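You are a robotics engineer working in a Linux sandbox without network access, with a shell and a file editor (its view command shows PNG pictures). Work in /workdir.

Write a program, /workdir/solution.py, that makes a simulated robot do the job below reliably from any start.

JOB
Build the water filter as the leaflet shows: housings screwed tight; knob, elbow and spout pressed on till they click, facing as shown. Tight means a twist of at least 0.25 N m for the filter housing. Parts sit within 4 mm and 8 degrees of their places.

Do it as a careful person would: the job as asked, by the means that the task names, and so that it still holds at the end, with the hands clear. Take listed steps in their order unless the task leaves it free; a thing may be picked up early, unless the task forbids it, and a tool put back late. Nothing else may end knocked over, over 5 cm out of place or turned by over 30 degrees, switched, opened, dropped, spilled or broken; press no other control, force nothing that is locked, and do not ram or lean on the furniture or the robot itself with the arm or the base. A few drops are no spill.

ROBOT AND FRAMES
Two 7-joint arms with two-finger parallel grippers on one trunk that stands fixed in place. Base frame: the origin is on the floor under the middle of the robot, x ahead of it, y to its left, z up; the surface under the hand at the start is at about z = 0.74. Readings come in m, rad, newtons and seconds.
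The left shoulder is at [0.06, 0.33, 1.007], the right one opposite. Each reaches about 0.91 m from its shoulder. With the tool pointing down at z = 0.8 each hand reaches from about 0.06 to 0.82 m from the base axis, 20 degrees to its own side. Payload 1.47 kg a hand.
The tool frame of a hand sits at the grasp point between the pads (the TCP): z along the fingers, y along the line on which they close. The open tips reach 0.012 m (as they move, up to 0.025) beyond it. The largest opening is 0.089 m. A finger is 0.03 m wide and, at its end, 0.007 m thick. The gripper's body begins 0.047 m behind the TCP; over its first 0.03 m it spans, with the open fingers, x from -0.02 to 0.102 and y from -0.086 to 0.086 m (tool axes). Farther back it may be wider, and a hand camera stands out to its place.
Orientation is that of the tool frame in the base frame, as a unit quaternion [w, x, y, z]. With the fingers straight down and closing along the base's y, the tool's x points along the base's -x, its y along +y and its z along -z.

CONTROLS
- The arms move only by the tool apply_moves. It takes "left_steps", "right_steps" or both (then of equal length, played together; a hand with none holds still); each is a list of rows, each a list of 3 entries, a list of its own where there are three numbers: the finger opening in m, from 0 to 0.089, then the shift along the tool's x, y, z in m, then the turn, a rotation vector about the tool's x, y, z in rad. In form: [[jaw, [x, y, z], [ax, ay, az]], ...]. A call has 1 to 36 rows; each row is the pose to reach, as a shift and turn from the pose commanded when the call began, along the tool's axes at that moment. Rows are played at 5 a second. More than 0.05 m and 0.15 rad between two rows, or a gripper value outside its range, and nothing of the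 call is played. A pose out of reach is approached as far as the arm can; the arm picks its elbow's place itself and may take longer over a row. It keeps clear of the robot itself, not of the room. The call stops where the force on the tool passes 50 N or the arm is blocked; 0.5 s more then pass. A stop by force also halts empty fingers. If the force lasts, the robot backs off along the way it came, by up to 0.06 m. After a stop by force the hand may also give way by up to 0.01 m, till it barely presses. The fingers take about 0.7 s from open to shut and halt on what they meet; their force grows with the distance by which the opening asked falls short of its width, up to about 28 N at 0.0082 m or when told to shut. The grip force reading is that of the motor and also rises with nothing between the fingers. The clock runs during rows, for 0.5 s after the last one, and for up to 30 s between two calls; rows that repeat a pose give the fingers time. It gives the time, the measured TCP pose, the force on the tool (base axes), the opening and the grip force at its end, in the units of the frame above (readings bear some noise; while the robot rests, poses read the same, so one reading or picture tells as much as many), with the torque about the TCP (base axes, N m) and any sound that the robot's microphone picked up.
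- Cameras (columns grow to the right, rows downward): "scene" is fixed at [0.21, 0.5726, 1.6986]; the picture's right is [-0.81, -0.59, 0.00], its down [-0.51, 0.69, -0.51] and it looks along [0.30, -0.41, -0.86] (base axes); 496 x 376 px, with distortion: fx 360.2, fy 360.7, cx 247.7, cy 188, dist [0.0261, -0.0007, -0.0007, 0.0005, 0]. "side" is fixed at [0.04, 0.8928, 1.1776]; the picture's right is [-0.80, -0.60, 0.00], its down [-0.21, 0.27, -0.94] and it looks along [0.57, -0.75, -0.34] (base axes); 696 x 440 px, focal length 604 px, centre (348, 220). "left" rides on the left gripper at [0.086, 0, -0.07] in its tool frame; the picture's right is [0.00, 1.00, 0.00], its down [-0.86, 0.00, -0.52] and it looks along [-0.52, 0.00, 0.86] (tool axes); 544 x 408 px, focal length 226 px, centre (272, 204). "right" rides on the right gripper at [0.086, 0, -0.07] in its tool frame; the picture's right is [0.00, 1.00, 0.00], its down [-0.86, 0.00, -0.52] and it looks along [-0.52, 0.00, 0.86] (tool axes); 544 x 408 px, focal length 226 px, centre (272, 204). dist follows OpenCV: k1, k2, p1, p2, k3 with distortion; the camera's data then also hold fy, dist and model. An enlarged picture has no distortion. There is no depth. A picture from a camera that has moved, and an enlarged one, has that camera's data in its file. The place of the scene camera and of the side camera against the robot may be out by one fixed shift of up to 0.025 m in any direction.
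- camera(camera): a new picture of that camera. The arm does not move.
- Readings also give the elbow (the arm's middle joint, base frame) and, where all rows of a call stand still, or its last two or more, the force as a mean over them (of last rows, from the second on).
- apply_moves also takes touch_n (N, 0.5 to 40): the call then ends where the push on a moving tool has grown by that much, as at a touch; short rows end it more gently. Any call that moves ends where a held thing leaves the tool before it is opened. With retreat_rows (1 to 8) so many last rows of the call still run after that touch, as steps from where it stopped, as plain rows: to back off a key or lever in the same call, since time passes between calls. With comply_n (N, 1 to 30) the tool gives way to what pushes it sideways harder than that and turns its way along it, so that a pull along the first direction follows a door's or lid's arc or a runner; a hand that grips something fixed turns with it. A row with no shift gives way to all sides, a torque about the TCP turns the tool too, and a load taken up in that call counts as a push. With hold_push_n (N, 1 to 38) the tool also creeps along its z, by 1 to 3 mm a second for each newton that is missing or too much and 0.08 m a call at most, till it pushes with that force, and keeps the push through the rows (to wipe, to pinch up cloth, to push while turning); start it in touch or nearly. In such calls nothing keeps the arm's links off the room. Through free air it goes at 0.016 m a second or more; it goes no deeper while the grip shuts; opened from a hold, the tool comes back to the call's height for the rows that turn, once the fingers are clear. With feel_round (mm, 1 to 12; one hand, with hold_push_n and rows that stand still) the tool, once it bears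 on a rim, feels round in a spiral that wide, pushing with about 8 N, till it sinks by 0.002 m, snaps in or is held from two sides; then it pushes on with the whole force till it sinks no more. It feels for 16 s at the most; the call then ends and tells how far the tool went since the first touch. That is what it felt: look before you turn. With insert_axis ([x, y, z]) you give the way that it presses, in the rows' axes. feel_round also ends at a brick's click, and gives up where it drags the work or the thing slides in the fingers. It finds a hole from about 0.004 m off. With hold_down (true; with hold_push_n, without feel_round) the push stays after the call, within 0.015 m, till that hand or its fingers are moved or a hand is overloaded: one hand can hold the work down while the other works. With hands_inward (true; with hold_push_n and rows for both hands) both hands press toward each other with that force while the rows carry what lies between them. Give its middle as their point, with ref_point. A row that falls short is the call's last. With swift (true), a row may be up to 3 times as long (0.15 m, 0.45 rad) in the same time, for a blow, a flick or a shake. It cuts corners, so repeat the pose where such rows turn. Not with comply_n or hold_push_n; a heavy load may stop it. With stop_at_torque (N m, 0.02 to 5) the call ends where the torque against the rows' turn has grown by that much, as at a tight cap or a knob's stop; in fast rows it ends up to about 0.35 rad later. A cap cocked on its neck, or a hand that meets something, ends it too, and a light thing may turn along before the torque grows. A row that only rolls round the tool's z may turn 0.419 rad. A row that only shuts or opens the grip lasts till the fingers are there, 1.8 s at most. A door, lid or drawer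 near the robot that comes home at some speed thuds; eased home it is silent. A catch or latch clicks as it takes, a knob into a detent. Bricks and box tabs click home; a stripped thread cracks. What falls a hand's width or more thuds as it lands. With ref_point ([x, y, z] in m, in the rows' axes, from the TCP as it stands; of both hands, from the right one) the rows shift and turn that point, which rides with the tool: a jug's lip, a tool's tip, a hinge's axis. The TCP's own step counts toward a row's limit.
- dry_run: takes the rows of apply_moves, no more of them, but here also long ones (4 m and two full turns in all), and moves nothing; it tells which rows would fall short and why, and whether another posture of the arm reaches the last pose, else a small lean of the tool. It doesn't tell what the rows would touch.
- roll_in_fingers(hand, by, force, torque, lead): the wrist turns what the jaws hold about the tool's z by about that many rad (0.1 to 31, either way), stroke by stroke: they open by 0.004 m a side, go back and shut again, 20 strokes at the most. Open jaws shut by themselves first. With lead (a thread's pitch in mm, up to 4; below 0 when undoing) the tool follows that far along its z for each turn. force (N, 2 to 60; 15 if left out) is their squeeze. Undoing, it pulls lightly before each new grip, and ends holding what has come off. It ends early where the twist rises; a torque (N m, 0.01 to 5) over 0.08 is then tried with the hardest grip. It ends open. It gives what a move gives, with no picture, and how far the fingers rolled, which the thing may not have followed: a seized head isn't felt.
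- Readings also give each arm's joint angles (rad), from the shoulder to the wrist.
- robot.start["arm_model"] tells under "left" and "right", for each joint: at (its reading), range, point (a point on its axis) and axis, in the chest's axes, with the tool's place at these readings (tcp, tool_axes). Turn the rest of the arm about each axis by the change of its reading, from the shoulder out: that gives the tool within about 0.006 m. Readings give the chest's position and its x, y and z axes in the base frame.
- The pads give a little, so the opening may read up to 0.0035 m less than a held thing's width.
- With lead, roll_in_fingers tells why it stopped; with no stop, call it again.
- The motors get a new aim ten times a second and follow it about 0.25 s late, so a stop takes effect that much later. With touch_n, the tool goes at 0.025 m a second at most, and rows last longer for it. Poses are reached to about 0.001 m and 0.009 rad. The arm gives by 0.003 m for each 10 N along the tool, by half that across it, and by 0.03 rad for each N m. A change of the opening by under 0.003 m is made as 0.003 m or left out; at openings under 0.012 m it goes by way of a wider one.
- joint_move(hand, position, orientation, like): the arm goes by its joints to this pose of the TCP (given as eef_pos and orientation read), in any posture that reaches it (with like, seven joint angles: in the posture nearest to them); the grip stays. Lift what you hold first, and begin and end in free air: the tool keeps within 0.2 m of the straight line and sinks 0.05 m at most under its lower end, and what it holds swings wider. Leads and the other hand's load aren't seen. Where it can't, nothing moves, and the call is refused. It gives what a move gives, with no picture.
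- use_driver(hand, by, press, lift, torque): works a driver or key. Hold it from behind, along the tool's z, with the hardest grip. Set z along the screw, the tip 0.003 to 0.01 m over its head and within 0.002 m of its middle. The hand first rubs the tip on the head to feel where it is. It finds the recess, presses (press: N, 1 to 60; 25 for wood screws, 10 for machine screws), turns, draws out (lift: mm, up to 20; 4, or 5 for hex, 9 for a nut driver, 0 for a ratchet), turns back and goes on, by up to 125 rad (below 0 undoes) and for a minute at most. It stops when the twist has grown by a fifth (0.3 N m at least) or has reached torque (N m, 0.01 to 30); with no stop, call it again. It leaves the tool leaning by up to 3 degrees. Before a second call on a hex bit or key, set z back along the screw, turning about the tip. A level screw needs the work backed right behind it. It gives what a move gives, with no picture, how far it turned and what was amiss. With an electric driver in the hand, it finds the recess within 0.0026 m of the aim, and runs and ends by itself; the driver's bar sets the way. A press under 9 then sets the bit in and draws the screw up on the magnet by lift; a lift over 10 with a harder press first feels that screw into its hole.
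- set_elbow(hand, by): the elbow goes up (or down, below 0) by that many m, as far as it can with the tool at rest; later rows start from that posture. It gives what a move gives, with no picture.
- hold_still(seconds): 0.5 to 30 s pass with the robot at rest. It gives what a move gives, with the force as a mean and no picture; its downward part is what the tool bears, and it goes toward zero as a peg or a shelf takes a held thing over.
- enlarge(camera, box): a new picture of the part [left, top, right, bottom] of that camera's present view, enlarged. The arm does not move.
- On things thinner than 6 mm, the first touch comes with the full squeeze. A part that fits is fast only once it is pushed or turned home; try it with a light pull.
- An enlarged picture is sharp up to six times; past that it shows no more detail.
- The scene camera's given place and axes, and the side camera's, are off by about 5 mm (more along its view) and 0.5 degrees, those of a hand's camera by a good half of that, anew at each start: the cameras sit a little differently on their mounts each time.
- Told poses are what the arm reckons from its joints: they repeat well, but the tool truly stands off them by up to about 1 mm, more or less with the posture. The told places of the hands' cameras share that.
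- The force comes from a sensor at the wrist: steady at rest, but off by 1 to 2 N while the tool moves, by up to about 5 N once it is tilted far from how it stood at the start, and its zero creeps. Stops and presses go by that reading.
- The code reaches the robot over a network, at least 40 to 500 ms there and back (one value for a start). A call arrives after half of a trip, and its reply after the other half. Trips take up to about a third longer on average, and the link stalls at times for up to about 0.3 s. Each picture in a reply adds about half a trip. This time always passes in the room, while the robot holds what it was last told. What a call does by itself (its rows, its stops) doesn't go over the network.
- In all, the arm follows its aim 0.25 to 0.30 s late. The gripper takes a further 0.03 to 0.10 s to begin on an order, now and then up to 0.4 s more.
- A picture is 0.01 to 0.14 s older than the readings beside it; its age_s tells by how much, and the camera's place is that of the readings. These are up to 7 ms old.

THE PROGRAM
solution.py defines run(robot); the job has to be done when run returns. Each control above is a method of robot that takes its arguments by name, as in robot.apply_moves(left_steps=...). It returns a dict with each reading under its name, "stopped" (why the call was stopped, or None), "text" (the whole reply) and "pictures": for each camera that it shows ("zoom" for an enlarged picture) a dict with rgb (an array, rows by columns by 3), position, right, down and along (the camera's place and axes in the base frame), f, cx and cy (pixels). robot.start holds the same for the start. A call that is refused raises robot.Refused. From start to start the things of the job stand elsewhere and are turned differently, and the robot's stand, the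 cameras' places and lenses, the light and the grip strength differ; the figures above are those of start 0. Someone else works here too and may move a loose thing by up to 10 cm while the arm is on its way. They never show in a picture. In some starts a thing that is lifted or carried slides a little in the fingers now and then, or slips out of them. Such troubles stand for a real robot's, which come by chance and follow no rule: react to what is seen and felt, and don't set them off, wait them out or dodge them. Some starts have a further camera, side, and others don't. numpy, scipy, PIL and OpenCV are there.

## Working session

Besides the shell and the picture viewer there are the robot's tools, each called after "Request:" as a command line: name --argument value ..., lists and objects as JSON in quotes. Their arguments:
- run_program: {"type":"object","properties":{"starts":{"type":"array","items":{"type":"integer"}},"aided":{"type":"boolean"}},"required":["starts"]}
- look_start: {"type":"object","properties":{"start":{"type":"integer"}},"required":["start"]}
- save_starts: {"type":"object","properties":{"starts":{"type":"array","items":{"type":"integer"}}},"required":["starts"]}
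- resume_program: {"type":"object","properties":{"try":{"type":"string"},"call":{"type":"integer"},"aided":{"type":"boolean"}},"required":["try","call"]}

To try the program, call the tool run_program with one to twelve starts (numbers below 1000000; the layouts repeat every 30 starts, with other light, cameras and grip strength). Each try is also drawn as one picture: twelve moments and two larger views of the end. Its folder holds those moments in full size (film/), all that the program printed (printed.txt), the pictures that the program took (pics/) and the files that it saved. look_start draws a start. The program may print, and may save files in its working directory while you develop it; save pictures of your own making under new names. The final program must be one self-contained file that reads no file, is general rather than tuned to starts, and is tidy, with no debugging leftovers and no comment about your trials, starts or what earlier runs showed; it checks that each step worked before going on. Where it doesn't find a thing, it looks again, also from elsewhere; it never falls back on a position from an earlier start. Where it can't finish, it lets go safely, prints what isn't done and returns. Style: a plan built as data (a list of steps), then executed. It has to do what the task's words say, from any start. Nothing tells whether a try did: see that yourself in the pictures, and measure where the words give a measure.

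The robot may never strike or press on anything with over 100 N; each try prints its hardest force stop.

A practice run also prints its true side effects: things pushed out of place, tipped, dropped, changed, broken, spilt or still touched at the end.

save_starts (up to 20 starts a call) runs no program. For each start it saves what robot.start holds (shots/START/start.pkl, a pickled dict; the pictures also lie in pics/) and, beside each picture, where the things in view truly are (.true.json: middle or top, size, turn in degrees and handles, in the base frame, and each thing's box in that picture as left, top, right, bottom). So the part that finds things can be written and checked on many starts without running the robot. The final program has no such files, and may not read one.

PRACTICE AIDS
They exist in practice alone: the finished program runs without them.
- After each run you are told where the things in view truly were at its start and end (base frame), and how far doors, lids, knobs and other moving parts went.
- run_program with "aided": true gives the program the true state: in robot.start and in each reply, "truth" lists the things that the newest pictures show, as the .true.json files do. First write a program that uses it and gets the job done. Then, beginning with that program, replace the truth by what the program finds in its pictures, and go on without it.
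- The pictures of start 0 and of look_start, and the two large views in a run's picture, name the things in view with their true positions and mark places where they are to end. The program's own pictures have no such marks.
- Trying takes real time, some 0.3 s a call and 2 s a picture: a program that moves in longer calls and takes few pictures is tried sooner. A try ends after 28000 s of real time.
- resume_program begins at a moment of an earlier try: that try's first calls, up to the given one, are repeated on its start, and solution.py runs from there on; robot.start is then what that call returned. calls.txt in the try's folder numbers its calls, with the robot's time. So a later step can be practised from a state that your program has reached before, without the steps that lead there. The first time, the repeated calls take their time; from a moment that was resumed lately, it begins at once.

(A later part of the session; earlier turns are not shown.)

```bash
cd /workdir; cat src/40_vision* src/45_finding*
```

```text
# ---------------------------------------------------------------- seeing

EDGE_FLOOR, EDGE_FULL = 0.008, 0.04
Marks = namedtuple("Marks", "view scale points pixels normals")


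def ramp(value, zero, one):
    return np.clip((value - zero) / (one - zero), 0, 1)


def tones(rgb):
    """Redness, blueness and lightness, as logarithms."""
    red, green, blue = np.moveaxis(np.log(cv2.GaussianBlur(rgb, (0, 0), 0.8) + 0.02), -1, 0)
    return np.stack([red - green, blue - green, green], axis=-1)


def colour_layers(tone):
    """How well each pixel fits the parts' colours, from its tone against the table's wood."""
    red, blue, light = np.moveaxis(tone, -1, 0)
    cool = blue - red
    plain = ramp(cool, 0.95, 0.75) * ramp(red + blue, -0.45, -0.25)
    grey = ramp(cool, 0.17, 0.35) * plain
    slope = np.hypot(*np.gradient(light))
    layers = {"grey": grey,
              "busy": ramp(cv2.GaussianBlur(slope, (0, 0), 1.5), 0.03, 0.09),
              "white": grey * ramp(light, -0.3, 0.1),
              "glass": grey * ramp(light, -0.7, -0.4) * ramp(light, 0.55, 0.25),
              "dark": np.maximum(grey * ramp(light, 0.15, -0.2), ramp(light, -0.9, -1.2) * plain),
              "pale": ramp(cool, 0.06, 0.2) * plain * ramp(light, -0.8, -0.3),
              "red": ramp(red, 0.12, 0.35),
              "green": ramp(red + blue, -0.4, -0.7) * ramp(red, -0.3, -0.5),
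              "blue": ramp(cool, 0.75, 1.05) * ramp(blue, 0.35, 0.5),
              "wood": ramp(np.hypot(red, blue), 0.22, 0.12) * ramp(light, -1.2, -0.9)}
    layers["other"] = 1 - layers["wood"]
    layers["ground"] = np.maximum(layers["wood"], grey * ramp(light, 0.0, 0.3))
    return {name: (255 * layer).astype(np.uint8) for name, layer in layers.items()}


class View:
    """One picture of a hand's camera, with the place that it was taken from."""

    def __init__(self, hand, picture):
        self.hand, self.opening = hand, hand.opening
        axes = np.stack([picture[name] for name in ("right", "down", "along")], axis=1)
        self.told = pose(picture["position"], Rotation.from_matrix(axes).as_matrix())
        self.focal = picture["f"]
        self.principal = np.array([picture["cx"], picture["cy"]]) - 0.5
        self.rgb = np.asarray(picture["rgb"], np.float32) / 255
        self.size = np.array(self.rgb.shape[1::-1])
        self.smooth = cv2.GaussianBlur(np.sqrt(self.rgb), (0, 0), 0.8)
        self.made = {}

    @property
    def camera(self):
        return self.hand.offset @ self.told @ self.hand.lens_error

    @property
    def tool(self):
        return self.hand.offset @ self.told @ inverse(CAMERA_MOUNT)

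    def project(self, points, camera=None):
        local = carry(inverse(self.camera if camera is None else camera), points)
        return self.focal * local[..., :2] / np.maximum(local[..., 2:], 1e-3) + self.principal

    def pixels_per_metre(self, point):
        return self.focal / max(carry(inverse(self.camera), point)[2], 0.03)

    def inside(self, pixels, margin=1):
        return ((pixels >= margin) & (pixels <= self.size - 1 - margin)).all(-1)

    def lookup(self, layer, pixels):
        cells = np.clip(np.rint(pixels), 0, self.size - 1).astype(int)
        return layer[cells[..., 1], cells[..., 0]]

    def own_solids(self):
        return [(self.tool, solid) for solid in finger_solids(self.opening) + HAND_BODY[:1]]

    def past(self, screens, margin):
        """Where the picture is not covered by (pose, solid) pairs, with a margin in pixels."""
        mask = np.ones(self.rgb.shape[:2], np.uint8)
        for T, solid in screens:
            points = carry(T @ solid.pose, solid.surface(0.01))
            points = points[carry(inverse(self.camera), points)[:, 2] > 0.01]
            if len(points):
                cv2.fillConvexPoly(mask, cv2.convexHull(self.project(points).astype(np.int32)), 0)
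        mask[[0, -1]] = mask[:, [0, -1]] = 0
        return cv2.erode(mask, np.ones((2 * margin + 1,) * 2, np.uint8)).astype(bool)

    def open_sight(self):
        if self.made.get("lens") is not self.hand.lens_error:
            self.made.update(lens=self.hand.lens_error, open=self.past(self.own_solids(), 3))
        return self.made["open"]

    def edge_layers(self):
        """Edge strength from 0 to 255, for eight directions of the edge's normal."""
        if "edges" not in self.made:
            gx, gy = (cv2.Sobel(self.smooth, -1, *order, scale=1 / 8) for order in ((1, 0), (0, 1)))
            layers = []
            for c, s, _ in around(np.arange(8) * np.pi / 8):
                across = np.linalg.norm(c * gx + s * gy, axis=2)
                along = np.linalg.norm(c * gy - s * gx, axis=2)
                ridge = across - along - 0.5 * cv2.GaussianBlur(across, (0, 0), 2.5)
                layers.append(np.sqrt(np.clip((ridge - 0.002) / 0.025, 0, 1)) * 255)
            self.made["edges"] = np.stack(layers).astype(np.uint8)
        return self.made["edges"]

    def colour(self, name):
        if "colours" not in self.made:
            self.made["colours"] = colour_layers(tones(self.rgb) - self.hand.wood)
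        return self.made["colours"][name]

    def marks(self, T, points, tangents):
        """Model edge points that lie in the picture, with their pixels and normals."""
        pixels = self.project(carry(T, points))
        way = unit(self.project(carry(T, points + 1e-4 * tangents)) - pixels)
        keep = self.inside(pixels, 2)
        scale = self.pixels_per_metre(carry(T, points[keep].mean(0))) if keep.any() else 0.0
        return Marks(self, scale, points[keep], pixels[keep], way[keep, ::-1] * (1, -1))

    def shows(self, points, screens=()):
        """Which of the points lie in the picture, hidden neither by the hand nor by the screens."""
        pixels = self.project(points)
        seen = self.inside(pixels, 2)
        if np.linalg.norm(points - self.tool[:3, 3], axis=1).min(initial=1) < 0.06:
            screens = self.own_solids() + list(screens)
        else:
            seen &= self.lookup(self.open_sight(), pixels)
        return seen & ~hidden(points, self.camera[:3, 3], screens, 0.0) if seen.any() else seen

    def may_show(self, kind, T):
        middle = carry(T, kind.centre)
        return self.inside(self.project(middle), -kind.reach * self.pixels_per_metre(middle))

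    def visible_edges(self, T, kind, screens=()):
        eye = self.camera[:3, 3]
        gap = max(2 * MM, 5 / self.pixels_per_metre(carry(T, kind.centre)))
        points, tangents = [], []
        for solid in kind.solids:
            p, t = solid.outline(carry(inverse(T @ solid.pose), eye), gap)
            points.append(carry(solid.pose, p))
            tangents.append(t @ solid.pose[:3, :3].T)
        points, tangents = np.vstack(points), np.vstack(tangents)
        keep = self.shows(carry(T, points), screens)
        keep &= ~hidden(carry(T, points), eye, [(T, s) for s in kind.solids], -0.7 * MM)
        return self.marks(T, points[keep], tangents[keep])

    def trace(self, marks, reach):
        """Search along each mark's normal; gives the edge's offset in pixels and a weight."""
        steps = np.arange(-np.ceil(reach) - 1.5, np.ceil(reach) + 1.6, 0.5)
        line = marks.pixels[:, None] + steps[:, None] * marks.normals[:, None]
        aside = marks.normals[:, None, ::-1] * (1.3, -1.3)
        profile = sum(cv2.remap(self.smooth, (line + k * aside).astype(np.float32), None, cv2.INTER_LINEAR,
                                borderMode=cv2.BORDER_REPLICATE) for k in (-1, 0, 1)) / 3
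        slope = np.linalg.norm(profile[:, 2:] - profile[:, :-2], axis=2)
        before, here, after = slope[:, :-2], slope[:, 1:-1], slope[:, 2:]
        merit = (np.minimum(here, EDGE_FULL) + 0.1 * here) * np.exp(-(steps[2:-2] / reach) ** 2)
        merit *= (here >= before) & (here >= after)
        best = (np.arange(len(merit)), merit.argmax(1))
        bend = np.minimum(before[best] - 2 * here[best] + after[best], -1e-9)
        offset = steps[2:-2][best[1]] + 0.5 * np.clip(0.5 * (before[best] - after[best]) / bend, -1, 1)
        return offset, np.clip((here[best] - EDGE_FLOOR) / EDGE_FULL, 0, 1) * (merit[best] > 0)


def settle(start, spread, reaches, gather, pixels_of):
    """Move parameters till model edges lie on picture edges.

    spread holds each parameter's prior deviation (0 keeps it fixed); gather(x) gives the
    marks, and pixels_of(x, i, marks) the pixels of the i-th of them. Each reach (in mm) is
    one round of search. Returns the parameters and the share of marks that met an edge.
    """
    x, free = np.array(start, float), np.flatnonzero(spread)
    prior = np.diag(1 / np.asarray(spread, float)[free] ** 2)
    support = 0.0
    for reach in reaches:
        rows = []
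        for i, marks in enumerate(gather(x)):
            if len(marks.points) == 0:
                continue
            span = float(np.clip(reach * MM * marks.scale, 2, 30))
            offset, weight = marks.view.trace(marks, span)
            slopes = [((pixels_of(x + 1e-5 * np.eye(len(x))[k], i, marks) - marks.pixels)
                       * marks.normals).sum(1) / 1e-5 for k in free]
            close = max(0.9, 0.35 * MM * marks.scale)
            rows.append(np.column_stack([offset, weight, np.full(len(offset), span),
                                         np.full(len(offset), close)] + slopes))
        if not rows:
            return x, 0.0
        table = np.vstack(rows)
        (offset, weight, span, close), J = table[:, :4].T, table[:, 4:]
        step = np.zeros(len(free))
        for width in (0.6, 0.4, 0.3, 0.25):
            w = weight / (1 + ((offset - J @ step) / (width * span)) ** 2) ** 2 / close ** 2
            step = np.linalg.solve(J.T @ (J * w[:, None]) + prior, J.T @ (w * offset) - prior @ x[free])
        x[free] += step
        support = float(np.mean(np.minimum(3 * weight, 1) * (np.abs(offset - J @ step) < close)))
    return x, support


def moved(T, kind, six, pivot=None):
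    """T shifted and turned in a pivot's frame; without one, about the part's middle in the base's axes."""
    pivot = pose(carry(T, kind.centre)) if pivot is None else pivot
    return pivot @ nudge(six) @ inverse(pivot) @ T


def fit(kind, T, views, spread, reaches=(2, 1.2, 0.7), screens=(), pivot=None, begin=None):
    """Refine a pose; spread is in mm and degrees. Returns the pose and its edge support."""
    def gather(x):
        return [v.visible_edges(moved(T, kind, x, pivot), kind, screens) for v in views]

    def pixels_of(x, _, marks):
        return marks.view.project(carry(moved(T, kind, x, pivot), marks.points))

    spread = np.array(spread, float) * np.repeat([MM, DEG], 3)
    x, support = settle(np.zeros(6) if begin is None else begin, spread, reaches, gather, pixels_of)
    return moved(T, kind, x, pivot), support


def sweep(kind, T, views, spans, screens=(), pivot=None):
    """Try a grid of small moves (spans in mm and degrees); gives the best, and how it meets edges."""
    marks = [m for m in (v.visible_edges(T, kind, screens) for v in views) if len(m.points)]
    if not marks:
        return np.zeros(6), 0.0
    pixel = 1 / max(m.scale for m in marks)
    spans = np.array(spans, float) * np.repeat([MM, DEG], 3)
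    steps = np.repeat([pixel, pixel / kind.reach], 3) * 1.2
    while np.prod(2 * np.ceil(spans / steps) + 1) > 4000:
        steps *= 1.15
    grid = np.array(list(product(*(np.linspace(-s, s, 2 * int(np.ceil(s / d)) + 1) for s, d in zip(spans, steps)))))
    total = np.zeros(len(grid))
    for m in marks:
        some = slice(None, None, len(m.points) // 120 + 1)
        points, pixels, normals = m.points[some], m.pixels[some], m.normals[some]
        slopes = np.stack([m.view.project(carry(moved(T, kind, 1e-5 * e, pivot), points)) - pixels
                           for e in np.eye(6)]) / 1e-5
        cells = np.clip(np.rint(pixels + np.tensordot(grid, slopes, 1)), 0, m.view.size - 1).astype(int)
        bins = np.rint(np.arctan2(normals[:, 1], normals[:, 0]) * 8 / np.pi).astype(int) % 8
        slack = int(steps[0] * m.scale / 2.5)
        layers = m.view.edge_layers()
        if slack:
            layers = np.stack([cv2.dilate(layer, np.ones((2 * slack + 1,) * 2, np.uint8)) for layer in layers])
        total += layers[bins, cells[..., 1], cells[..., 0]].mean(1) * len(m.points)
    return grid[total.argmax()], total.max() / 255 / sum(len(m.points) for m in marks)


def locate(kind, T, views, spans, screens=(), pivot=None):
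    """Find a part within the spans (mm and degrees) of a guessed pose."""
    begin = sweep(kind, T, views, spans, screens, pivot)[0]
    return fit(kind, T, views, spans, screens=screens, pivot=pivot, begin=begin)


# ---------------------------------------------------------------- finding

CELL = 0.004
WORK_AREA = ((0.2, -0.72), (1.0, 0.72))
Find = namedtuple("Find", "score kind pose")


def wood_tone(views):
    samples = np.vstack([tones(v.rgb)[v.open_sight()][::17] for v in views])
    return np.median(samples[samples[:, 0] - samples[:, 1] > 0.25], axis=0)


def halo(kind, T):
    """Points round a part, on the top that it rests on."""
    foot = (*carry(T, kind.centre)[:2], carry(T, kind.cloud)[:, 2].min() + MM)
    return around(np.arange(12) * np.pi / 6) * (kind.reach + 0.012) + foot


def resting_poses(kind, rests, yaws):
    """For each way of resting, the poses at the yaws that look different."""
    return [[turn(Z, yaw) @ rest for yaw in ([0] if kind.round and abs(rest[2, 2]) > 0.99 else yaws)] for rest in rests]


class ColourMap:
    """The colours that a set of views shows on level grids over the table."""

    def __init__(self, views, screens):
        self.sights = [(v, (v.open_sight() & v.past(screens, 2)).astype(np.float32)) for v in views]
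        self.corner = np.array(WORK_AREA[0])
        self.shape = tuple(np.ceil((WORK_AREA[1] - self.corner) / CELL).astype(int))
        self.levels = {}

    def warp(self, view, layer, z):
        grid = np.array([[0, CELL, self.corner[0]], [CELL, 0, self.corner[1]], [0, 0, z], [0, 0, 1]])
        lens = np.array([[view.focal, 0, view.principal[0]], [0, view.focal, view.principal[1]], [0, 0, 1]])
        return cv2.warpPerspective(layer, lens @ (inverse(view.camera) @ grid)[:3], self.shape[::-1],
                                   flags=cv2.INTER_LINEAR | cv2.WARP_INVERSE_MAP).astype(np.float32)

    def level(self, colour, z):
        """The mean fit to a colour at a height, over the views that show the place."""
        key = colour, round(z / 0.006)
        if key not in self.levels:
            total, weight = 0.0, 0.3
            for view, sight in self.sights:
                seen = self.warp(view, sight, key[1] * 0.006)
                total = total + seen * self.warp(view, view.colour(colour), key[1] * 0.006) / 255
                weight = weight + seen
            self.levels[key] = total / weight
        return self.levels[key]

    def share(self, colour, points):
        """For each cell, how well the points fit a colour if their origin is moved there."""
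        total = np.zeros(self.shape, np.float32)
        for x, y, z in points:
            move = np.array([[1, 0, -round(y / CELL)], [0, 1, -round(x / CELL)]], np.float32)
            total += cv2.warpAffine(self.level(colour, z), move, self.shape[::-1], flags=cv2.INTER_NEAREST)
        return total / len(points)

    def match(self, kind, T):
        shares = [self.share(colour, carry(T, points)) for colour, points in kind.colours]
        if kind.reach < 0.1:
            ground = self.share("ground", halo(kind, T))
            return (np.mean(shares, axis=0) + np.min(shares, axis=0)) / 2 * np.sqrt(ground)
        return np.mean(shares, axis=0)

    def places(self, kind, rests, yaws):
        """The likeliest places by colour alone, best first, each with the poses worth trying there."""
        groups = resting_poses(kind, rests, yaws)
        matches = [np.stack([self.match(kind, T) for T in group]) for group in groups]
        best = cv2.GaussianBlur(np.concatenate(matches).max(0), (0, 0), 0.8)
        cells = np.argwhere((best == maximum_filter(best, 5)) & (best > 0.2))
        for i, j in sorted(cells, key=lambda cell: -best[cell[0], cell[1]]):
            poses = []
            for group, match in zip(groups, matches):
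                near = match[:, max(i - 2, 0):i + 3, max(j - 2, 0):j + 3]
                by_yaw = near.max((1, 2))
                peaks = np.flatnonzero(by_yaw >= maximum_filter(by_yaw, 3, mode="wrap"))
                for k in sorted(peaks, key=lambda k: -by_yaw[k])[:3]:
                    cell = np.array(np.unravel_index(near[k].argmax(), near[k].shape)) + np.maximum((i - 2, j - 2), 0)
                    if by_yaw[k] > 0.75 * best[i, j]:
                        poses.append(shift(*(self.corner + CELL * cell)) @ group[k])
            yield poses


def colour_share(colour, points, views, screens):
    values = np.concatenate([v.lookup(v.colour(colour), v.project(points)[v.shows(points, screens)])
                             for v in views] + [[]])
    return values.sum() / 255 / (len(values) + 0.2 * len(points))


def colour_fit(kind, T, views, screens=()):
    """How well the pictures show the part's colours where T puts it."""
    return float(np.mean([colour_share(colour, carry(T, points), views, screens) for colour, points in kind.colours]))


def examine(kind, poses, views, screens=()):
    """Fit the best of some rough poses to the pictures, and score it by edges and colour."""
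    views = [v for v in views if v.may_show(kind, poses[0])]
    tries = []
    for T in poses:
        spans = (8, 8, 0, 0, 0, 0 if kind.round and abs(T[2, 2]) > 0.99 else 10)
        begin, edges = sweep(kind, T, views, spans, screens)
        colour = colour_fit(kind, moved(T, kind, begin), views, screens)
        tries.append((edges * np.sqrt(colour) * (1.1 if T[2, 2] > 0.99 else 1), T, spans, begin))
    _, T, spans, begin = max(tries, key=lambda one: one[0])
    return judged(kind, *fit(kind, T, views, spans, screens=screens, begin=begin), views, screens)


def examine_leaning(kind, T, views, screens=()):
    """Fit a part near a rough pose, where it may lean on something."""
    views, pivot = [v for v in views if v.may_show(kind, T)], raised(T @ pose(kind.centre), 0.005)
    spans = (8, 8, 8, 20, 20, 0 if kind.round else 20)
    begin = sweep(kind, raised(T, 0.005), views, spans, screens, pivot)[0]
    T, support = fit(kind, raised(T, 0.005), views, spans, (4, 3, 2, 1.2, 0.7), screens, pivot, begin)
    return judged(kind, T, 0.85 * support, views, screens)


def judged(kind, T, support, views, screens):
    """Score a fitted pose by its edges, its colours and the bare ground round it."""
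    alone = 1.0
    if kind.reach < 0.1:
        ground = colour_share("ground", halo(kind, T), views, [*screens, *Thing(kind, T).placed_solids()])
        alone = ramp(ground, -0.3, 0.5)
    return Find(support * np.sqrt(colour_fit(kind, T, views, screens)) * alone, kind, T)


def pad_outline(opening):
    """Points and tangents along the edges of the two pads, in the tool's frame."""
    tip, points, tangents = tip_reach(opening) - 0.8 * MM, [], []
    for y in (-opening / 2, opening / 2):
        for start, way, length in (((-14.7 * MM, y, tip - 3 * MM), -Z, 20),
                                   ((-12 * MM, y, tip), X, 24),
                                   ((14.7 * MM, y + np.sign(y) * 1.5 * MM, tip), np.sign(y) * Y, 4)):
            points.append(np.array(start) + np.arange(length)[:, None] * MM * way)
            tangents.append(np.tile(way, (length, 1)))
    return np.vstack(points), np.vstack(tangents)


def calibrate(hand, base, base_views, pad_view):
    """Find how the camera truly sits on the hand, from pictures of the base and of the pads.

    The unknowns are the camera's offset (6), the base's offset (6) and the pads' gap (1).
    """
    spread = np.array([3, 3, 6, 0, 0, 0, 5, 5, 1, 0, 0, 0, 0.01]) * MM
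    spread[[3, 4, 5, 9, 10, 11, 12]] = 0.5 * DEG, 0.5 * DEG, 0.5 * DEG, 0.1 * DEG, 0.1 * DEG, 2 * DEG, 0.01
    hand.lens_error = np.eye(4)
    corners = np.array([(*at, DECK + 8) for at in NECKS + [INLET, OUTLET]]) * MM
    sighted = [v.project(carry(locate(BASE, base, [v], (12, 12, 6, 0, 0, 1.5))[0], corners)) for v in base_views]

    def placed(x, i):
        if i < len(base_views):
            return moved(base, BASE, x[6:12])
        return pad_view.tool @ np.diag([1, 1 + x[12], 1, 1])

    def pixels(x, i, view, points):
        return view.project(carry(placed(x, i), points), view.told @ nudge(x[:6]))

    def gather(x):
        hand.lens_error = nudge(x[:6])
        marks = [v.visible_edges(placed(x, 0), BASE) for v in base_views]
        return marks + [pad_view.marks(placed(x, len(marks)), *pad_outline(pad_view.opening))]

    def misfit(x):
        return np.concatenate([(pixels(x, i, v, corners) - sighted[i]).ravel()
                               for i, v in enumerate(base_views)] + [x / spread])

    rough = least_squares(misfit, np.zeros(13), x_scale=spread, loss="soft_l1").x
    x, support = settle(rough, spread, (2, 1.5, 1, 0.7, 0.6), gather, lambda x, i, m: pixels(x, i, m.view, m.points))
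    hand.lens_error = nudge(x[:6])
    return placed(x, 0), support
```

```bash
cd /workdir; cat src/47_scene* src/50_motion*
```

```text
# ---------------------------------------------------------------- what is where

EVERY_YAW = np.arange(0, 360, 15) * DEG
FACING = np.arange(-30, 31, 5) * DEG
PLAIN, GOOD, SURE, CLEAR, SEEN = 0.6, 0.5, 0.4, 0.4, 0.3
LOOSE_KINDS = [*CARTRIDGES.values(), *[PLUG] * 3, *[HOUSING] * 3, KNOB, ELBOW, CUP, GRATE]
HOLDERS = {RING: 20 * MM, SPOUT: IN_STAND[2, 3]}


def overlap(a, b):
    """How deep the surface of one thing lies inside the other."""
    if np.linalg.norm(a.middle - b.middle) > a.kind.reach + b.kind.reach:
        return 0.0
    points = carry(a.pose, np.vstack([a.kind.cloud, a.kind.centre]))
    return -min(s.depth(carry(inverse(b.pose @ s.pose), points)).min() for s in b.kind.solids)


class Scene:
    """The things on the table, as last seen."""

    def __init__(self):
        self.things = []

    def every(self, *kinds):
        return [thing for thing in self.things if thing.kind in kinds]

    def screens(self, but=()):
        """The solids that can hide things; the clear housings do not count."""
        return [pair for thing in self.things if thing not in but for pair in thing.placed_solids()
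                if pair[1].colour != "glass"]

    def floor(self, point):
        """The height of the top on which a thing would rest at this point."""
        for thing in self.every(BASE, RACK, STAND):
            plate = thing.kind.solids[0]
            if (np.abs(carry(inverse(thing.pose @ plate.pose), point)[:2]) < plate.half[:2]).all():
                return thing.pose[2, 3] + 2 * plate.half[2]
        return TABLE

    def colours_in(self, views):
        return ColourMap(views, [pair for thing in self.every(LEAFLET) for pair in thing.placed_solids()])

    def candidates(self, kind, colours, views, count, but=(), rests=None, yaws=EVERY_YAW, needed=0):
        """Examined poses for a kind at the places that its colours suggest; more, while too few are good."""
        finds, others = [], [thing for thing in self.things if thing not in but]
        left = {False: 3 * count, True: 3}
        for poses in colours.places(kind, rests or [shift(z=TABLE) @ T for T in kind.rests], yaws):
            rise = 0 if rests or not poses else self.floor(carry(poses[0], kind.centre)) - TABLE
            poses = [shift(z=rise) @ T for T in poses if left[rise > 0]]
            poses = [T for T in poses if all(overlap(Thing(kind, T), other) < 8 * MM for other in others)]
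            if poses:
                finds.append(examine(kind, poses, views, self.screens(but)))
                left[rise > 0] -= 1
            good = [carry(find.pose, kind.centre) for find in finds if find.score > GOOD]
            apart = sum(all(np.linalg.norm(a - b) > 0.02 for b in good[:i]) for i, a in enumerate(good))
            if left[False] <= (2 * count if apart >= needed else 0):
                break
        return finds

    def claim(self, wanted, finds):
        """Give the best finds that do not overlap to the things wanted; gives those left without.

        The grate comes last, as its plain outline fits the cup too.
        """
        wanted, taken = list(wanted), []
        for find in sorted(finds, key=lambda find: (find.kind is GRATE, -find.score)):
            here = Thing(find.kind, find.pose)
            suitors = [thing for thing in wanted if thing.kind is find.kind]
            apart = all(max(overlap(here, t), overlap(t, here)) < 4 * MM and distance(t.pose, here.pose) > 0.012
                        for t in taken)
            if find.score > (SEEN if find.kind is BASE else SURE) and suitors and apart:
                thing = min(suitors, key=lambda thing: np.linalg.norm(thing.middle - here.middle))
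                thing.built_in &= here.sits_at(thing.pose)
                thing.pose = find.pose
                wanted.remove(thing)
                taken.append(thing)
        self.things += [thing for thing in taken if thing not in self.things]
        return wanted

    def search(self, wanted, views, **how):
        """Look for the things in the pictures; gives those that were not found."""
        if not wanted:
            return []
        colours = self.colours_in(views)
        finds = [find for kind, count in Counter(thing.kind for thing in wanted).items()
                 for find in self.candidates(kind, colours, views, count + 4, wanted, needed=count, **how)]
        return self.claim(wanted, finds)

    def search_closely(self, wanted, views):
        """Look for things that went astray: also on the deck, at their haunts, and leaning on others."""
        colours = self.colours_in(views)
        screens, finds = self.screens(wanted), []
        others = [thing for thing in self.things if thing not in wanted]
        for kind in dict.fromkeys(thing.kind for thing in wanted):
            some = self.candidates(kind, colours, views, 5, wanted, needed=1)
            lifted = self.candidates(kind, colours, views, 5, wanted, [raised(T, TABLE + DECK * MM) for T in kind.rests])
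            some += [find for find in lifted if self.floor(carry(find.pose, kind.centre)) > TABLE + 2 * BOARD * MM]
            if kind in HOLDERS:
                some += self.candidates(kind, colours, views, 3, wanted, [shift(z=TABLE + HOLDERS[kind])])
            some += [examine(kind, [T], views, screens) for thing in wanted if thing.kind is kind
                     for T in (thing.pose, *thing.haunts)]
            some += [examine_leaning(kind, find.pose, views, screens)
                     for find in sorted(some, key=lambda find: -find.score)[:4]]
            mirages = [point for thing in wanted if thing.kind is kind for point in thing.mirages]
            for find in some:
                here = Thing(kind, find.pose)
                if all(overlap(here, other) < 5 * MM for other in others):
                    doubts = sum(np.linalg.norm(point - here.middle) < 0.01 for point in mirages)
                    finds.append(find._replace(score=find.score * 0.85 ** doubts))
        return self.claim(wanted, finds)

    def reconsider(self, thing, views, score):
        """Try every way that a thing could lie in its place; gives whether one beats the score clearly."""
        place = shift(*thing.middle[:2], self.floor(thing.middle))
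        poses = [place @ T for group in resting_poses(thing.kind, thing.kind.rests, EVERY_YAW) for T in group]
        find = examine(thing.kind, poses, views, self.screens([thing]))
        better = find.score > max(score + 0.15, SURE)
        if better:
            thing.pose = find.pose
        return better

    def move_base(self, T):
        """Note that the base stands at T, with all that is built in."""
        base = self.every(BASE)[0]
        push = T @ inverse(base.pose)
        for thing in self.things:
            if thing is base or thing.built_in:
                thing.pose = push @ thing.pose

    def doubtful(self, views):
        """The loose things that the pictures should show in their places, and do not."""
        result = []
        for thing in self.every(RING, SPOUT, *LOOSE_KINDS):
            screens = self.screens([thing])
            shown = [v for v in views if v.shows(thing.cloud, screens).mean() > 0.6]
            if shown and not thing.fast:
                T, support = fit(thing.kind, thing.pose, shown, (2, 2, 0, 0, 0, 3), screens=screens)
                if support * np.sqrt(colour_fit(thing.kind, T, shown, screens)) < SEEN / (1 + thing.built_in):
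                    result.append(thing)
        return result

    def take_stock(self, views):
        """Find whatever is still missing, the large things first; gives the names of those not found."""
        def lacking(kinds):
            return [Thing(kind, np.eye(4)) for kind in dict.fromkeys(kinds)
                    for _ in range(kinds.count(kind) - len(self.every(kind)))]

        missing = []
        for kinds, height in (([RING] * 3, HOLDERS[RING]), ([LEAFLET], 0), ([SPOUT], HOLDERS[SPOUT])):
            missing += self.search(lacking(kinds), views, rests=[shift(z=TABLE + height)], yaws=FACING)
        rings, spouts = sorted(self.every(RING), key=lambda ring: ring.middle[1]), self.every(SPOUT)
        if len(rings) == 3 and not self.every(RACK):
            across = np.cross(rings[2].middle - rings[0].middle, Z)
            self.things.append(Thing(RACK, frame((*rings[1].middle[:2], TABLE), Z, across)))
            for ring in rings:
                ring.pose = frame(ring.pose[:3, 3], Z, across)
        if spouts and not self.every(STAND):
            self.things.append(Thing(STAND, locate(STAND, spouts[0].pose @ inverse(IN_STAND), views,
                                                   (2, 2, 0, 0, 0, 6))[0]))
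        missing += self.search(lacking(LOOSE_KINDS), views)
        return [thing.kind.name for thing in missing]

    def note_clutter(self, views):
        """Box in whatever else stands on the table: places that no picture shows as wood or as a known thing."""
        colours = ColourMap(views, [pair for thing in self.things for pair in thing.placed_solids()])
        heights = np.zeros(colours.shape)
        for z in np.arange(0.006, 0.25, 0.012):
            solid = (colours.level("other", TABLE + z) > 0.8) & (heights > z - 0.02)
            heights[solid] = z + 0.006
        tall = cv2.morphologyEx((heights > 0.03).astype(np.uint8), cv2.MORPH_OPEN, np.ones((5, 5), np.uint8))
        count, labels = cv2.connectedComponents(tall)
        for label in range(1, count):
            cells = np.argwhere(labels == label)
            centre, size, angle = cv2.minAreaRect((colours.corner + CELL * cells).astype(np.float32) / MM)
            box = Block((-size[0] / 2, size[0] / 2), (-size[1] / 2, size[1] / 2), (0, heights[labels == label].max() / MM))
            self.things.append(Thing(Kind("other thing", [box], sure=False), shift(*np.array(centre) * MM, TABLE) @ turn(Z, angle * DEG)))


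# ---------------------------------------------------------------- moving

DOWNWARD = np.diag([-1.0, 1.0, -1.0, 1.0])
ROLL_LIMIT = 148 * DEG
ELBOW_UP = [-0.6, -0.5, 0.0, 2.3, 0.0, 1.35, -1.85]


def tool_pose(position, yaw):
    """Fingers straight down; at yaw 0 the camera is on the robot's side of them."""
    return pose(position) @ turn(Z, yaw) @ DOWNWARD


def drawn_back(T, height):
    """The tool at a height over T, come half from above and half along its fingers."""
    way = Z - T[:3, 2]
    return pose(way * height / way[2]) @ T


def dot(a, b):
    return (a * b).sum(-1, keepdims=True)


class Hand:
    """One arm with its gripper and camera.

    pose is where the tool is, and aim where it was last sent: rows count from the aim.
    """

    def __init__(self, robot, side):
        self.robot, self.side = robot, side
        self.sign = 1 if side == "left" else -1
        self.shoulder = np.array(robot.start["chest position"]) + robot.start["arm_model"][side]["point"][0]
        self.home = tool_pose((0.33, 0.52 * self.sign, 1.05), 110 * DEG * self.sign)
        self.offset, self.lens_error, self.wood = np.eye(4), np.eye(4), None
        self.held, self.hold, self.grip = None, None, None
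        self.shunned, self.clicked = [], False
        self.read(robot.start)
        self.aim, self.jaw, self.free_force = self.pose, min(self.opening, WIDEST), self.force

    def read(self, reply):
        if self.side + "_eef_pos" in reply:
            axes = Rotation.from_quat(np.roll(reply[self.side + "_orientation"], -1)).as_matrix()
            self.pose = self.offset @ pose(reply[self.side + "_eef_pos"], axes)
            self.opening = reply[self.side + "_grip_width"]
            self.force = np.array(reply[self.side + "_wrist_force"])
            self.joints = reply[self.side + "_joint angles"]
        self.clicked = (self.clicked or "heard: snap" in reply["text"]) and "heard: pop" not in reply["text"]
        if self.held:
            self.held.pose = self.pose @ self.hold
        return reply

    def correct_by(self, offset):
        """Shift this arm's reckoning, so that both arms agree on where things are."""
        self.pose, self.aim, self.offset = offset @ self.pose, offset @ self.aim, offset @ self.offset

    def posture(self, T):
        """The wrist's middle as seen from the shoulder, its way outward, and the last joint's roll."""
        x, z = T[..., :3, 0], T[..., :3, 2]
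        flange = T[..., :3, 3] - WRIST_BACK * z - self.shoulder
        outward = unit(flange - z * dot(flange, z))
        roll = np.arctan2(dot(np.cross(outward, x), z), dot(outward, x))[..., 0]
        return flange - WRIST_ASIDE * outward, outward, roll

    def with_roll(self, position, z, roll):
        outward = self.posture(frame(position, z, (0.3, 0.5, 0.8)))[1]
        return frame(position, z, outward) @ turn(Z, roll)

    def stretch(self, T):
        return np.linalg.norm(self.posture(T)[0], axis=-1) / (UPPER_ARM + FOREARM)

    def strain(self, T):
        """How awkward poses are for the arm; infinite where they are out of reach."""
        wrist, _, roll = self.posture(T)
        stretch, near = self.stretch(T), np.hypot(wrist[..., 0], wrist[..., 1])
        across = np.linalg.norm(wrist + 2 * self.shoulder[1] * Y, axis=-1)
        cost = (3 * ramp(stretch, 0.9, 0.975) ** 2 + 2 * ramp(near, 0.22, 0.13) + 4 * ramp(across, 0.45, 0.27) ** 2
                + ramp(abs(roll), 2.0, ROLL_LIMIT))
        for failed in self.shunned:
            alike = np.abs(T - failed)
            cost = cost + 6 * ((alike[..., :3].max((-1, -2)) < 0.4) & (alike[..., :2, 3].max(-1) < 0.04))
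        beyond = (stretch > 0.975) | (near < 0.13) | (across < 0.27) | (wrist[..., 0] < 0.06) | (abs(roll) > ROLL_LIMIT)
        return np.where(beyond, np.inf, cost)

    def twisted(self, limit):
        """Whether the elbow or the wrist has drifted from its usual way by more than the limit (rad)."""
        return abs(self.joints[2]) > limit or abs(self.joints[4]) > 2 * limit or self.joints[5] < 0.2

    def between(self, A, B, step=0.048, swing=0.145):
        """Poses from A to B, B included, that never roll the wrist through its stop."""
        first, last = self.posture(A)[2], self.posture(B)[2]
        if A is self.aim:
            first = wrapped(first + self.sign * self.joints[6]) - self.sign * self.joints[6]
        axis, lean = unit(np.cross(A[:3, 2], B[:3, 2])), angle_between(A[:3, 2], B[:3, 2])
        count = max(1, int(np.ceil(distance(A, B) / step)))
        while True:
            poses = [self.with_roll(A[:3, 3] + s * (B[:3, 3] - A[:3, 3]),
                                    carry(turn(axis, s * lean), A[:3, 2]), first + s * (last - first))
                     for s in np.arange(1, count + 1) / count]
            worst = max(np.linalg.norm(rotation_vector(P, Q)) for P, Q in zip([A] + poses, poses))
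            if worst <= swing or count > 80:
                return poses
            count = max(count + 1, int(count * min(worst / swing, 2)))

    def steps(self, poses):
        rows = [[self.jaw, (inverse(self.aim) @ T)[:3, 3].tolist(), rotation_vector(self.aim, T).tolist()] for T in poses]
        return {self.side + "_steps": rows}

    def first_miss(self, stops):
        """Try a way without moving; gives the number of the first stop that the arm would not get to, or None."""
        legs = [self.between(A, B, 0.15, 0.7) for A, B in zip([self.aim] + stops, stops)]
        try:
            short = re.search(r"fall short: row (\d+)", self.robot.dry_run(**self.steps(sum(legs, [])[:36]))["text"])
        except self.robot.Refused:
            return None
        return short and int(np.searchsorted(np.cumsum([len(leg) for leg in legs]), int(short[1])))

    def play(self, poses, **options):
        """Go through the poses, in as many calls as they need; gives why it stopped, or None."""
        while poses:
            count = 1
            while count < min(len(poses), 36) and np.linalg.norm(rotation_vector(self.aim, poses[count])) < 2.9:
                count += 1
            reply = self.read(self.robot.apply_moves(**self.steps(poses[:count]), **options))
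            astray = (reply["stopped"] or "out of reach" in reply["text"] or "hold_push_n" in options
                      or (distance(self.pose, poses[count - 1]) > 6 * MM and np.linalg.norm(self.force) < 6))
            self.aim = self.pose if astray else poses[count - 1]
            if reply["stopped"]:
                return reply["stopped"]
            poses = poses[count:]
            if astray and poses:
                poses = self.between(self.aim, poses[0]) + poses[1:]
        return None

    def go(self, T, step=0.048, rest=0, **options):
        return self.play(self.between(self.aim, T, step) + [T] * rest, **options)

    def go_exactly(self, T, **options):
        """Go to a pose, let the arm settle and correct what is left over."""
        for _ in range(3):
            if self.go(T, 0.02, rest=3, **options):
                raise Trouble(f"the {self.side} hand met something")
            if distance(self.pose, T) < 0.6 * MM and np.linalg.norm(rotation_vector(self.pose, T)) < 0.008:
                return
            self.aim = self.pose
        if distance(self.pose, T) > 2.5 * MM:
            self.shunned.append(T)
            raise Trouble(f"the {self.side} hand cannot reach its place")

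    def push(self):
        """The force on the tool, beyond what it bore in free air."""
        return self.force - self.free_force

    def give_way(self, down=0.0):
        """Yield a little to the sideways force, while going down (m)."""
        return self.go(pose(self.push() * (0.2 * MM, 0.2 * MM, 0) - down * Z) @ self.aim)

    def set_jaw(self, opening):
        self.jaw = float(np.clip(opening, 0, WIDEST))
        self.play([self.aim])

    def raise_elbow(self):
        """Go home by the joints, with the elbow back over the arm; if that is refused, just lift the elbow."""
        orientation = np.roll(Rotation.from_matrix(self.home[:3, :3]).as_quat(), 1)
        try:
            self.read(self.robot.joint_move(hand=self.side, position=self.home[:3, 3].tolist(),
                                            orientation=orientation.tolist(), like=ELBOW_UP))
        except self.robot.Refused:
            self.read(self.robot.set_elbow(hand=self.side, by=0.3))
        self.aim = self.pose

    def roll(self, angle, torque, lead):
        """Turn what stands between the fingers; gives how far they rolled and whether it went tight."""
        reply = self.read(self.robot.roll_in_fingers(hand=self.side, by=angle, force=25, torque=torque, lead=lead))
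        self.aim, self.jaw = self.pose, min(self.opening, WIDEST)
        return abs(reply["fingers rolled"]), "torque asked for" in str(reply["stopped"])

    def picture(self, box):
        reply = self.read(self.robot.enlarge(camera=self.side, box=[int(round(b)) for b in box]))
        return View(self, reply["pictures"]["zoom"])

    def wide_view(self):
        return self.picture((78, 0, 466, 291))

    def view_of(self, points, margin):
        """An enlarged picture that holds the points and a margin (m) round them."""
        local = carry(inverse(self.pose @ CAMERA_MOUNT), np.atleast_2d(points))
        scale = 226.4 / np.maximum(local[:, 2:], 0.03)
        pixels = local[:, :2] * scale + (272, 204)
        low, high = (pixels - margin * scale).min(0), (pixels + margin * scale).max(0)
        half = np.array([4, 3]) * np.clip(np.ceil(max((high - low) / (8, 6))), 12, 68)
        middle = np.rint(np.clip((low + high) / 2, half, (544, 408) - half))
        return self.picture(np.concatenate([middle - half, middle + half]))

    def viewpoint(self, point, height, turned, aside=(0, 0, 0)):
        """A pose that has the point in the picture, from as nearly overhead as the arm can."""
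        outward = unit((point - self.shoulder) * (1, 1, 0))
        upright = tool_pose((0, 0, 0), heading(outward) + turned * self.sign)
        sight = carry(upright, (-np.sin(22 * DEG), 0, np.cos(22 * DEG)))
        for back in np.arange(0, 0.3, 0.02):
            way = back * outward - height * Z - aside
            T = (pose(point - way) @ turn(unit(np.cross(sight, way)), angle_between(sight, way))
                 @ upright @ pose(-CAMERA_MOUNT[:3, 3]))
            if self.stretch(T) < 0.95:
                break
        return T
```

```bash
cd /workdir; cat src/60_planning*
```

```text
# ---------------------------------------------------------------- choosing grips and paths

NEAR = 0.016
YAWS = np.arange(0, 360, 15)
SPINS = np.array([turn(Z, yaw * DEG) for yaw in YAWS])
Grip = namedtuple("Grip", "hold pitch width opening loose yaws cost")
Move = namedtuple("Move", "cost hand thing grip hold target")
Target = namedtuple("Target", "pose any_yaw mate short depth upright_tool", defaults=(None, 0.0, 0.0, False))


@lru_cache(None)
def hand_points(millimetres):
    """Points over the hand at a jaw opening, and the room that each should be given."""
    fingers = [carry(s.pose, s.surface(4 * MM if k % 4 < 2 else 7 * MM))
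               for k, s in enumerate(finger_solids(millimetres * MM))]
    points = np.vstack(fingers + [carry(s.pose, s.surface(11 * MM)) for s in HAND_BODY])
    return points, np.interp(points[:, 2], (-0.15, -0.05, 0), (12 * MM, 4 * MM, 0))


class Room:
    """The scene as obstacles."""

    def __init__(self, scene, but=()):
        self.obstacles = [(thing, thing.cloud.min(0) - NEAR - 0.01, thing.cloud.max(0) + NEAR + 0.01,
                           [(inverse(T @ s.pose), s) for T, s in thing.placed_solids()])
                          for thing in scene.things if thing not in but]

    def gaps(self, points, margins):
        """The least distance from the points to the table (under None) and to each thing near them."""
        gaps, low, high = {None: (points[:, 2] - margins).min() - TABLE}, points.min(0), points.max(0)
        for thing, first, last, solids in self.obstacles:
            if (first < high).all() and (last > low).all():
                near = ((points > first) & (points < last)).all(1)
                if near.any():
                    gaps[thing] = min((s.depth(carry(back, points[near])) - margins[near]).min() for back, s in solids)
        return gaps

    def hand_gaps(self, T, opening, load=None):
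        points, margins = hand_points(round(opening / MM))
        if load is not None:
            points, margins = np.vstack([points, load]), np.concatenate([margins, np.zeros(len(load))])
        return self.gaps(carry(T, points), margins)

    def crowding(self, T, opening, meant=()):
        """A cost for bringing the hand down to T; infinite if it would touch something.

        The first of the things meant is the one that is lifted straight up from there.
        """
        gaps = {}
        for P, lifted in ([(drawn_back(T, height), ()) for height in (0, 0.012, 0.03, 0.055)]
                          + [(raised(T, height), meant[:1]) for height in (0.02, 0.045) if T[2, 2] > -0.99]):
            for thing, gap in self.hand_gaps(P, opening).items():
                if thing not in lifted:
                    gaps[thing] = min(gap, gaps.get(thing, 1))
                    if gap < 0.5 * MM and (thing is None or thing.kind.sure):
                        return np.inf
        return sum(2 * ramp(gap, 3 * MM, 0) ** 2 if thing is None or thing in meant or thing.kind is RACK
                   else 4 * ramp(gap, 6 * MM, 0) ** 2 if thing.kind in (BASE, STAND)
                   else 5 * ramp(gap, NEAR, 0) ** 3 for thing, gap in gaps.items())

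    def path(self, hand, goal, opening):
        """Poses that take the hand and what it holds to the goal, as low as is clear."""
        load = carry(hand.hold, hand.held.kind.cloud) if hand.held else None
        ends = [self.hand_gaps(T, opening, load) for T in (hand.aim, goal)]
        routes = [[goal]]
        for rise, back in product((0, 0.03, 0.06, 0.1, 0.15, 0.2, 0.26), (0, 0.07)):
            top = max(hand.aim[2, 3], goal[2, 3]) + rise
            routes.append([pose(-back * unit((T[:3, 3] - hand.shoulder) * (1, 1, 0))) @ raised(T, top - T[2, 3])
                           for T in (hand.aim, goal)] + [goal])
        best = (-np.inf, None)
        for route in routes:
            poses, here = [], hand.aim
            for corner in route:
                if distance(here, corner) > MM or corner is goal:
                    poses, here = poses + hand.between(here, corner, 0.04), corner
            worst = 0.0 if hand.stretch(np.array(poses)).max() < max(0.99, hand.stretch(goal) + 0.005) else -0.004
            for A, B in zip([hand.aim] + poses, poses):
                for T in hand.between(A, B, 0.021, 0.1):
                    gaps = self.hand_gaps(T, opening, load)
                    worst = min([worst] + [gap - min(NEAR, *(end.get(thing, 1) - MM for end in ends))
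                                           for thing, gap in gaps.items()])
                if worst < best[0]:
                    break
            if worst > best[0]:
                best = (worst, poses)
            if worst >= 0:
                break
        return best[1]


def grips(width, span, wanted, pitches, tips, aside=0, yaws=YAWS, slack=14, loosen=9, spin=0, corner=None):
    """Ways to grip across a part's upright axis, in mm and degrees.

    The pads are to cover a wanted length of the span of heights. tips lists the heights at which
    the axis may pass the fingers' ends; a pitch of 90 grips the side, and one of 180 the foot.
    """
    result, axis = [], np.arange(span[0] + 0.5, span[1])[:, None] * Z * MM
    reach = tip_reach(width * MM)
    for pitch, tip in product(pitches, tips):
        slant = min(abs(pitch), 180 - abs(pitch))
        corners = (0,) if slant in (0, 90) else (0, 7, 13) if slant <= 30 else (0, -4, -8)
        for off, deep in product(corners if corner is None else [corner], (3, 6, 11) if slant == 90 else (0,)):
            height, side = (tip, np.sign(pitch)) if abs(pitch) <= 90 else (sum(span) - tip, -np.sign(pitch))
            hold = (turn(Z, spin * DEG) @ shift(0, aside * MM, height * MM) @ DOWNWARD @ turn(Y, pitch * DEG)
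                    @ shift(side * off * MM, 0, deep * MM - reach))
            x, _, z = carry(inverse(hold), axis).T
            covered = np.sum((np.abs(x) < PAD_HALF) & (z < reach) & (z > reach - 36 * MM))
            if covered >= 0.45 * wanted:
                cost = 6 * max(1 - covered / wanted, 0) + 0.04 * abs(off) + (3 / deep if deep else 0)
                result += [Grip(hold, pitch, width * MM, min((width + room) * MM, WIDEST), (width + loosen) * MM,
                                yaws, cost + extra) for room, extra in ((slack, 0), (7, 1.5))]
    return result


def end_grips(length, depths):
    """Ways to grip a lying part by its two ends, with the fingertips at these depths past its axis, in mm."""
    return [Grip(frame((0, 0, length / 2 * MM), X, way * Y) @ shift(off * MM, 0, deep * MM - tip_reach(length * MM)),
                 90, length * MM, (length + 12) * MM, (length + 9) * MM, YAWS, 3 + 3 / deep + 0.1 * abs(off))
            for way, off, deep in product((-1, 1), (-9, 0, 9), depths)]


SLIGHT, STEEP = (0, -10, 10, -20, 20, -30, 30), (-40, 40, -50, 50, -60, 60)
SIDEWAYS, FROM_FOOT = (-90, 90), (-120, 120, -130, 130, -140, 140, -150, 150)
GRIPS = {RING: [grip for side in (-1, 1) for width, pitches, tips, corner in (
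                    (10.5, [0], (-1.2, 0.7), 0), (7.8, (-10, 10), [-1], 5), (6.2, (-20, 20), [-1.2], 9.5))
                for grip in grips(width, (0, 4), 4, pitches, tips, side * (28 - width / 2),
                                  slack=19.5 - width, loosen=15 - width, corner=corner)],
         PLUG: grips(30, (8, 18), 8, SLIGHT + STEEP + FROM_FOOT, (9.5, 11, 12.5)),
         HOUSING: grips(52, (13, 98), 28, SLIGHT + STEEP + FROM_FOOT, (66, 52))
         + grips(52, (13, 98), 28, SIDEWAYS, (45, 65)),
         KNOB: grips(28, (0, 19), 13, SLIGHT + STEEP + FROM_FOOT, (3, 6, 9)) + grips(28, (0, 19), 13, SIDEWAYS, (9,))
         + end_grips(19, (7,)),
         CUP: grips(55, (0, 20), 11, SLIGHT, (7, 10, 13)),
         GRATE: grips(55, (5, 15), 8, SLIGHT, (6.5, 8, 10)),
         ELBOW: grips(19, (16, 40), 20, SLIGHT + STEEP[:2], (19, 22), yaws=(90, 270))
         + [grip for side, spin, (pitches, tips) in product((-1, 1), (-9.6, 0, 9.6),
                                                            ((SLIGHT + STEEP, (22, 25)), (SIDEWAYS, (28,))))
            for grip in grips(39.5, (27, 37), 9, pitches, tips, side * 10.3, (90 - side * 90,), spin=spin)]
         + [grip for spin in (-9.6, 0, 9.6)
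            for grip in grips(19, (16, 25), 8, SIDEWAYS, (9,), yaws=(0, 180), spin=spin, slack=12)]
         + end_grips(42, (3, 6)),
         SPOUT: grips(9.4, (30, 97), 17, STEEP[2:], (45,), yaws=(90, 270), slack=16)
         + [grip._replace(cost=grip.cost + 3) for grip in grips(9.4, (30, 97), 17, SLIGHT[-2:] + STEEP, (45, 65), slack=16)],
         **dict.fromkeys(CARTRIDGES.values(), grips(35, (0, 74), 28, SLIGHT + STEEP + FROM_FOOT, (44, 30))
                         + grips(35, (0, 74), 28, SIDEWAYS, (37,)) + end_grips(74, (4, 9)))}


def best_move(hand, thing, target, scene):
    """The cheapest grip with which a hand can take a thing to a target, or None."""
    choice = [grip for grip in GRIPS[thing.kind] if grip.pitch == 0 or not target.upright_tool]
    holds = SPINS @ np.array([grip.hold for grip in choice])[:, None]
    tools = np.stack([thing.pose @ holds, target.pose @ holds])
    rooms = (Room(scene), Room(scene, [thing]))
    lean, slant = np.arccos(np.clip(-tools[..., 2, 2], -1, 1)), np.abs(tools[..., 2, 1])
    costs = hand.strain(tools) + (lean / (30 * DEG)) ** 2 + (slant / 0.25) ** 2
    costs[(lean > 72 * DEG) | (slant > 0.52)] = np.inf
    costs[0] += [np.where(np.isin(YAWS, grip.yaws), grip.cost, np.inf) for grip in choice]
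    unchecked = np.full(costs.shape, 0.4)
    while True:
        at_start, at_goal = costs + unchecked
        total = at_start + (at_goal.min(1, keepdims=True) if target.any_yaw else at_goal)
        g, a = np.unravel_index(total.argmin(), total.shape)
        b = at_goal[g].argmin() if target.any_yaw else a
        if not np.isfinite(total[g, a]):
            return None
        if not unchecked[0, g, a] and not unchecked[1, g, b]:
            return Move(total[g, a] + 2 * distance(thing.pose, target.pose), hand, thing, choice[g], holds[g, a],
                        target._replace(pose=target.pose @ SPINS[b] @ SPINS[a].T))
        end, k, opening = (0, a, choice[g].opening) if unchecked[0, g, a] else (1, b, choice[g].loose)
        costs[end, g, k] += rooms[end].crowding(tools[end, g, k], opening, (thing, target.mate))
        unchecked[end, g, k] = 0


def free_spots(scene, thing, count):
    """Clear places on the table, well apart, if possible where both hands reach."""
    spots = np.array(list(product(np.arange(0.31, 0.66, 0.015), np.arange(-0.45, 0.46, 0.015))))
    taken = np.vstack([other.cloud[:, :2] for other in scene.things if other is not thing])
    room = KDTree(taken).query(spots)[0] - thing.kind.reach
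    merit = np.minimum(room, 0.05) - 0.12 * np.abs(spots[:, 1]) - 0.1 * np.abs(spots[:, 0] - 0.42)
    merit[room < 0.01] -= 1
    for _ in range(count):
        spot = spots[merit.argmax()]
        merit[np.linalg.norm(spots - spot, axis=1) < 0.09] -= 2
        yield shift(*spot, TABLE)


def find_route(hands, thing, target, scene):
    """The cheapest list of moves that brings a thing to the target, or [] if there is none.

    On the way the thing may be laid down anew, and stood up: on the table, or loosely in its seat.
    """
    def leg(start, goal):
        actual, thing.pose = thing.pose, start
        moves = [best_move(hand, thing, goal, scene) for hand in hands]
        thing.pose = actual
        return min(filter(None, moves), key=lambda move: move.cost, default=None)

    def direct(start):
        return list(filter(None, [leg(start, target)]))

    def by_way_of(stops, onward, start):
        firsts = sorted(filter(None, (leg(start, stop) for stop in stops)), key=lambda move: move.cost)
        best = []
        for first in firsts:
            if route_cost([first]) + 4 < route_cost(best):
                rest = onward(first.target.pose)
                best = min(best, rest and [first] + rest, key=route_cost)
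        return best

    def standing_up(start):
        best = direct(start)
        return best if route_cost(best) < 11 else min(best, by_way_of(standing, direct, start), key=route_cost)

    spots, kind = list(free_spots(scene, thing, 4)), thing.kind
    standing = [Target(spot, True) for spot in spots] if kind.round else [target._replace(any_yaw=True)]
    lying = [Target(spot @ turn(Z, yaw * DEG - heading(rest[:3, 2])) @ rest, kind.round)
             for spot in spots[:3] for rest in kind.rests if abs(rest[2, 2]) < 0.3 for yaw in (130, 180, 230)]
    best = standing_up(thing.pose)
    return best if route_cost(best) < 24 else min(best, by_way_of(lying, standing_up, thing.pose), key=route_cost)


def route_cost(moves):
    return sum(move.cost + 4 for move in moves) if moves else np.inf
```

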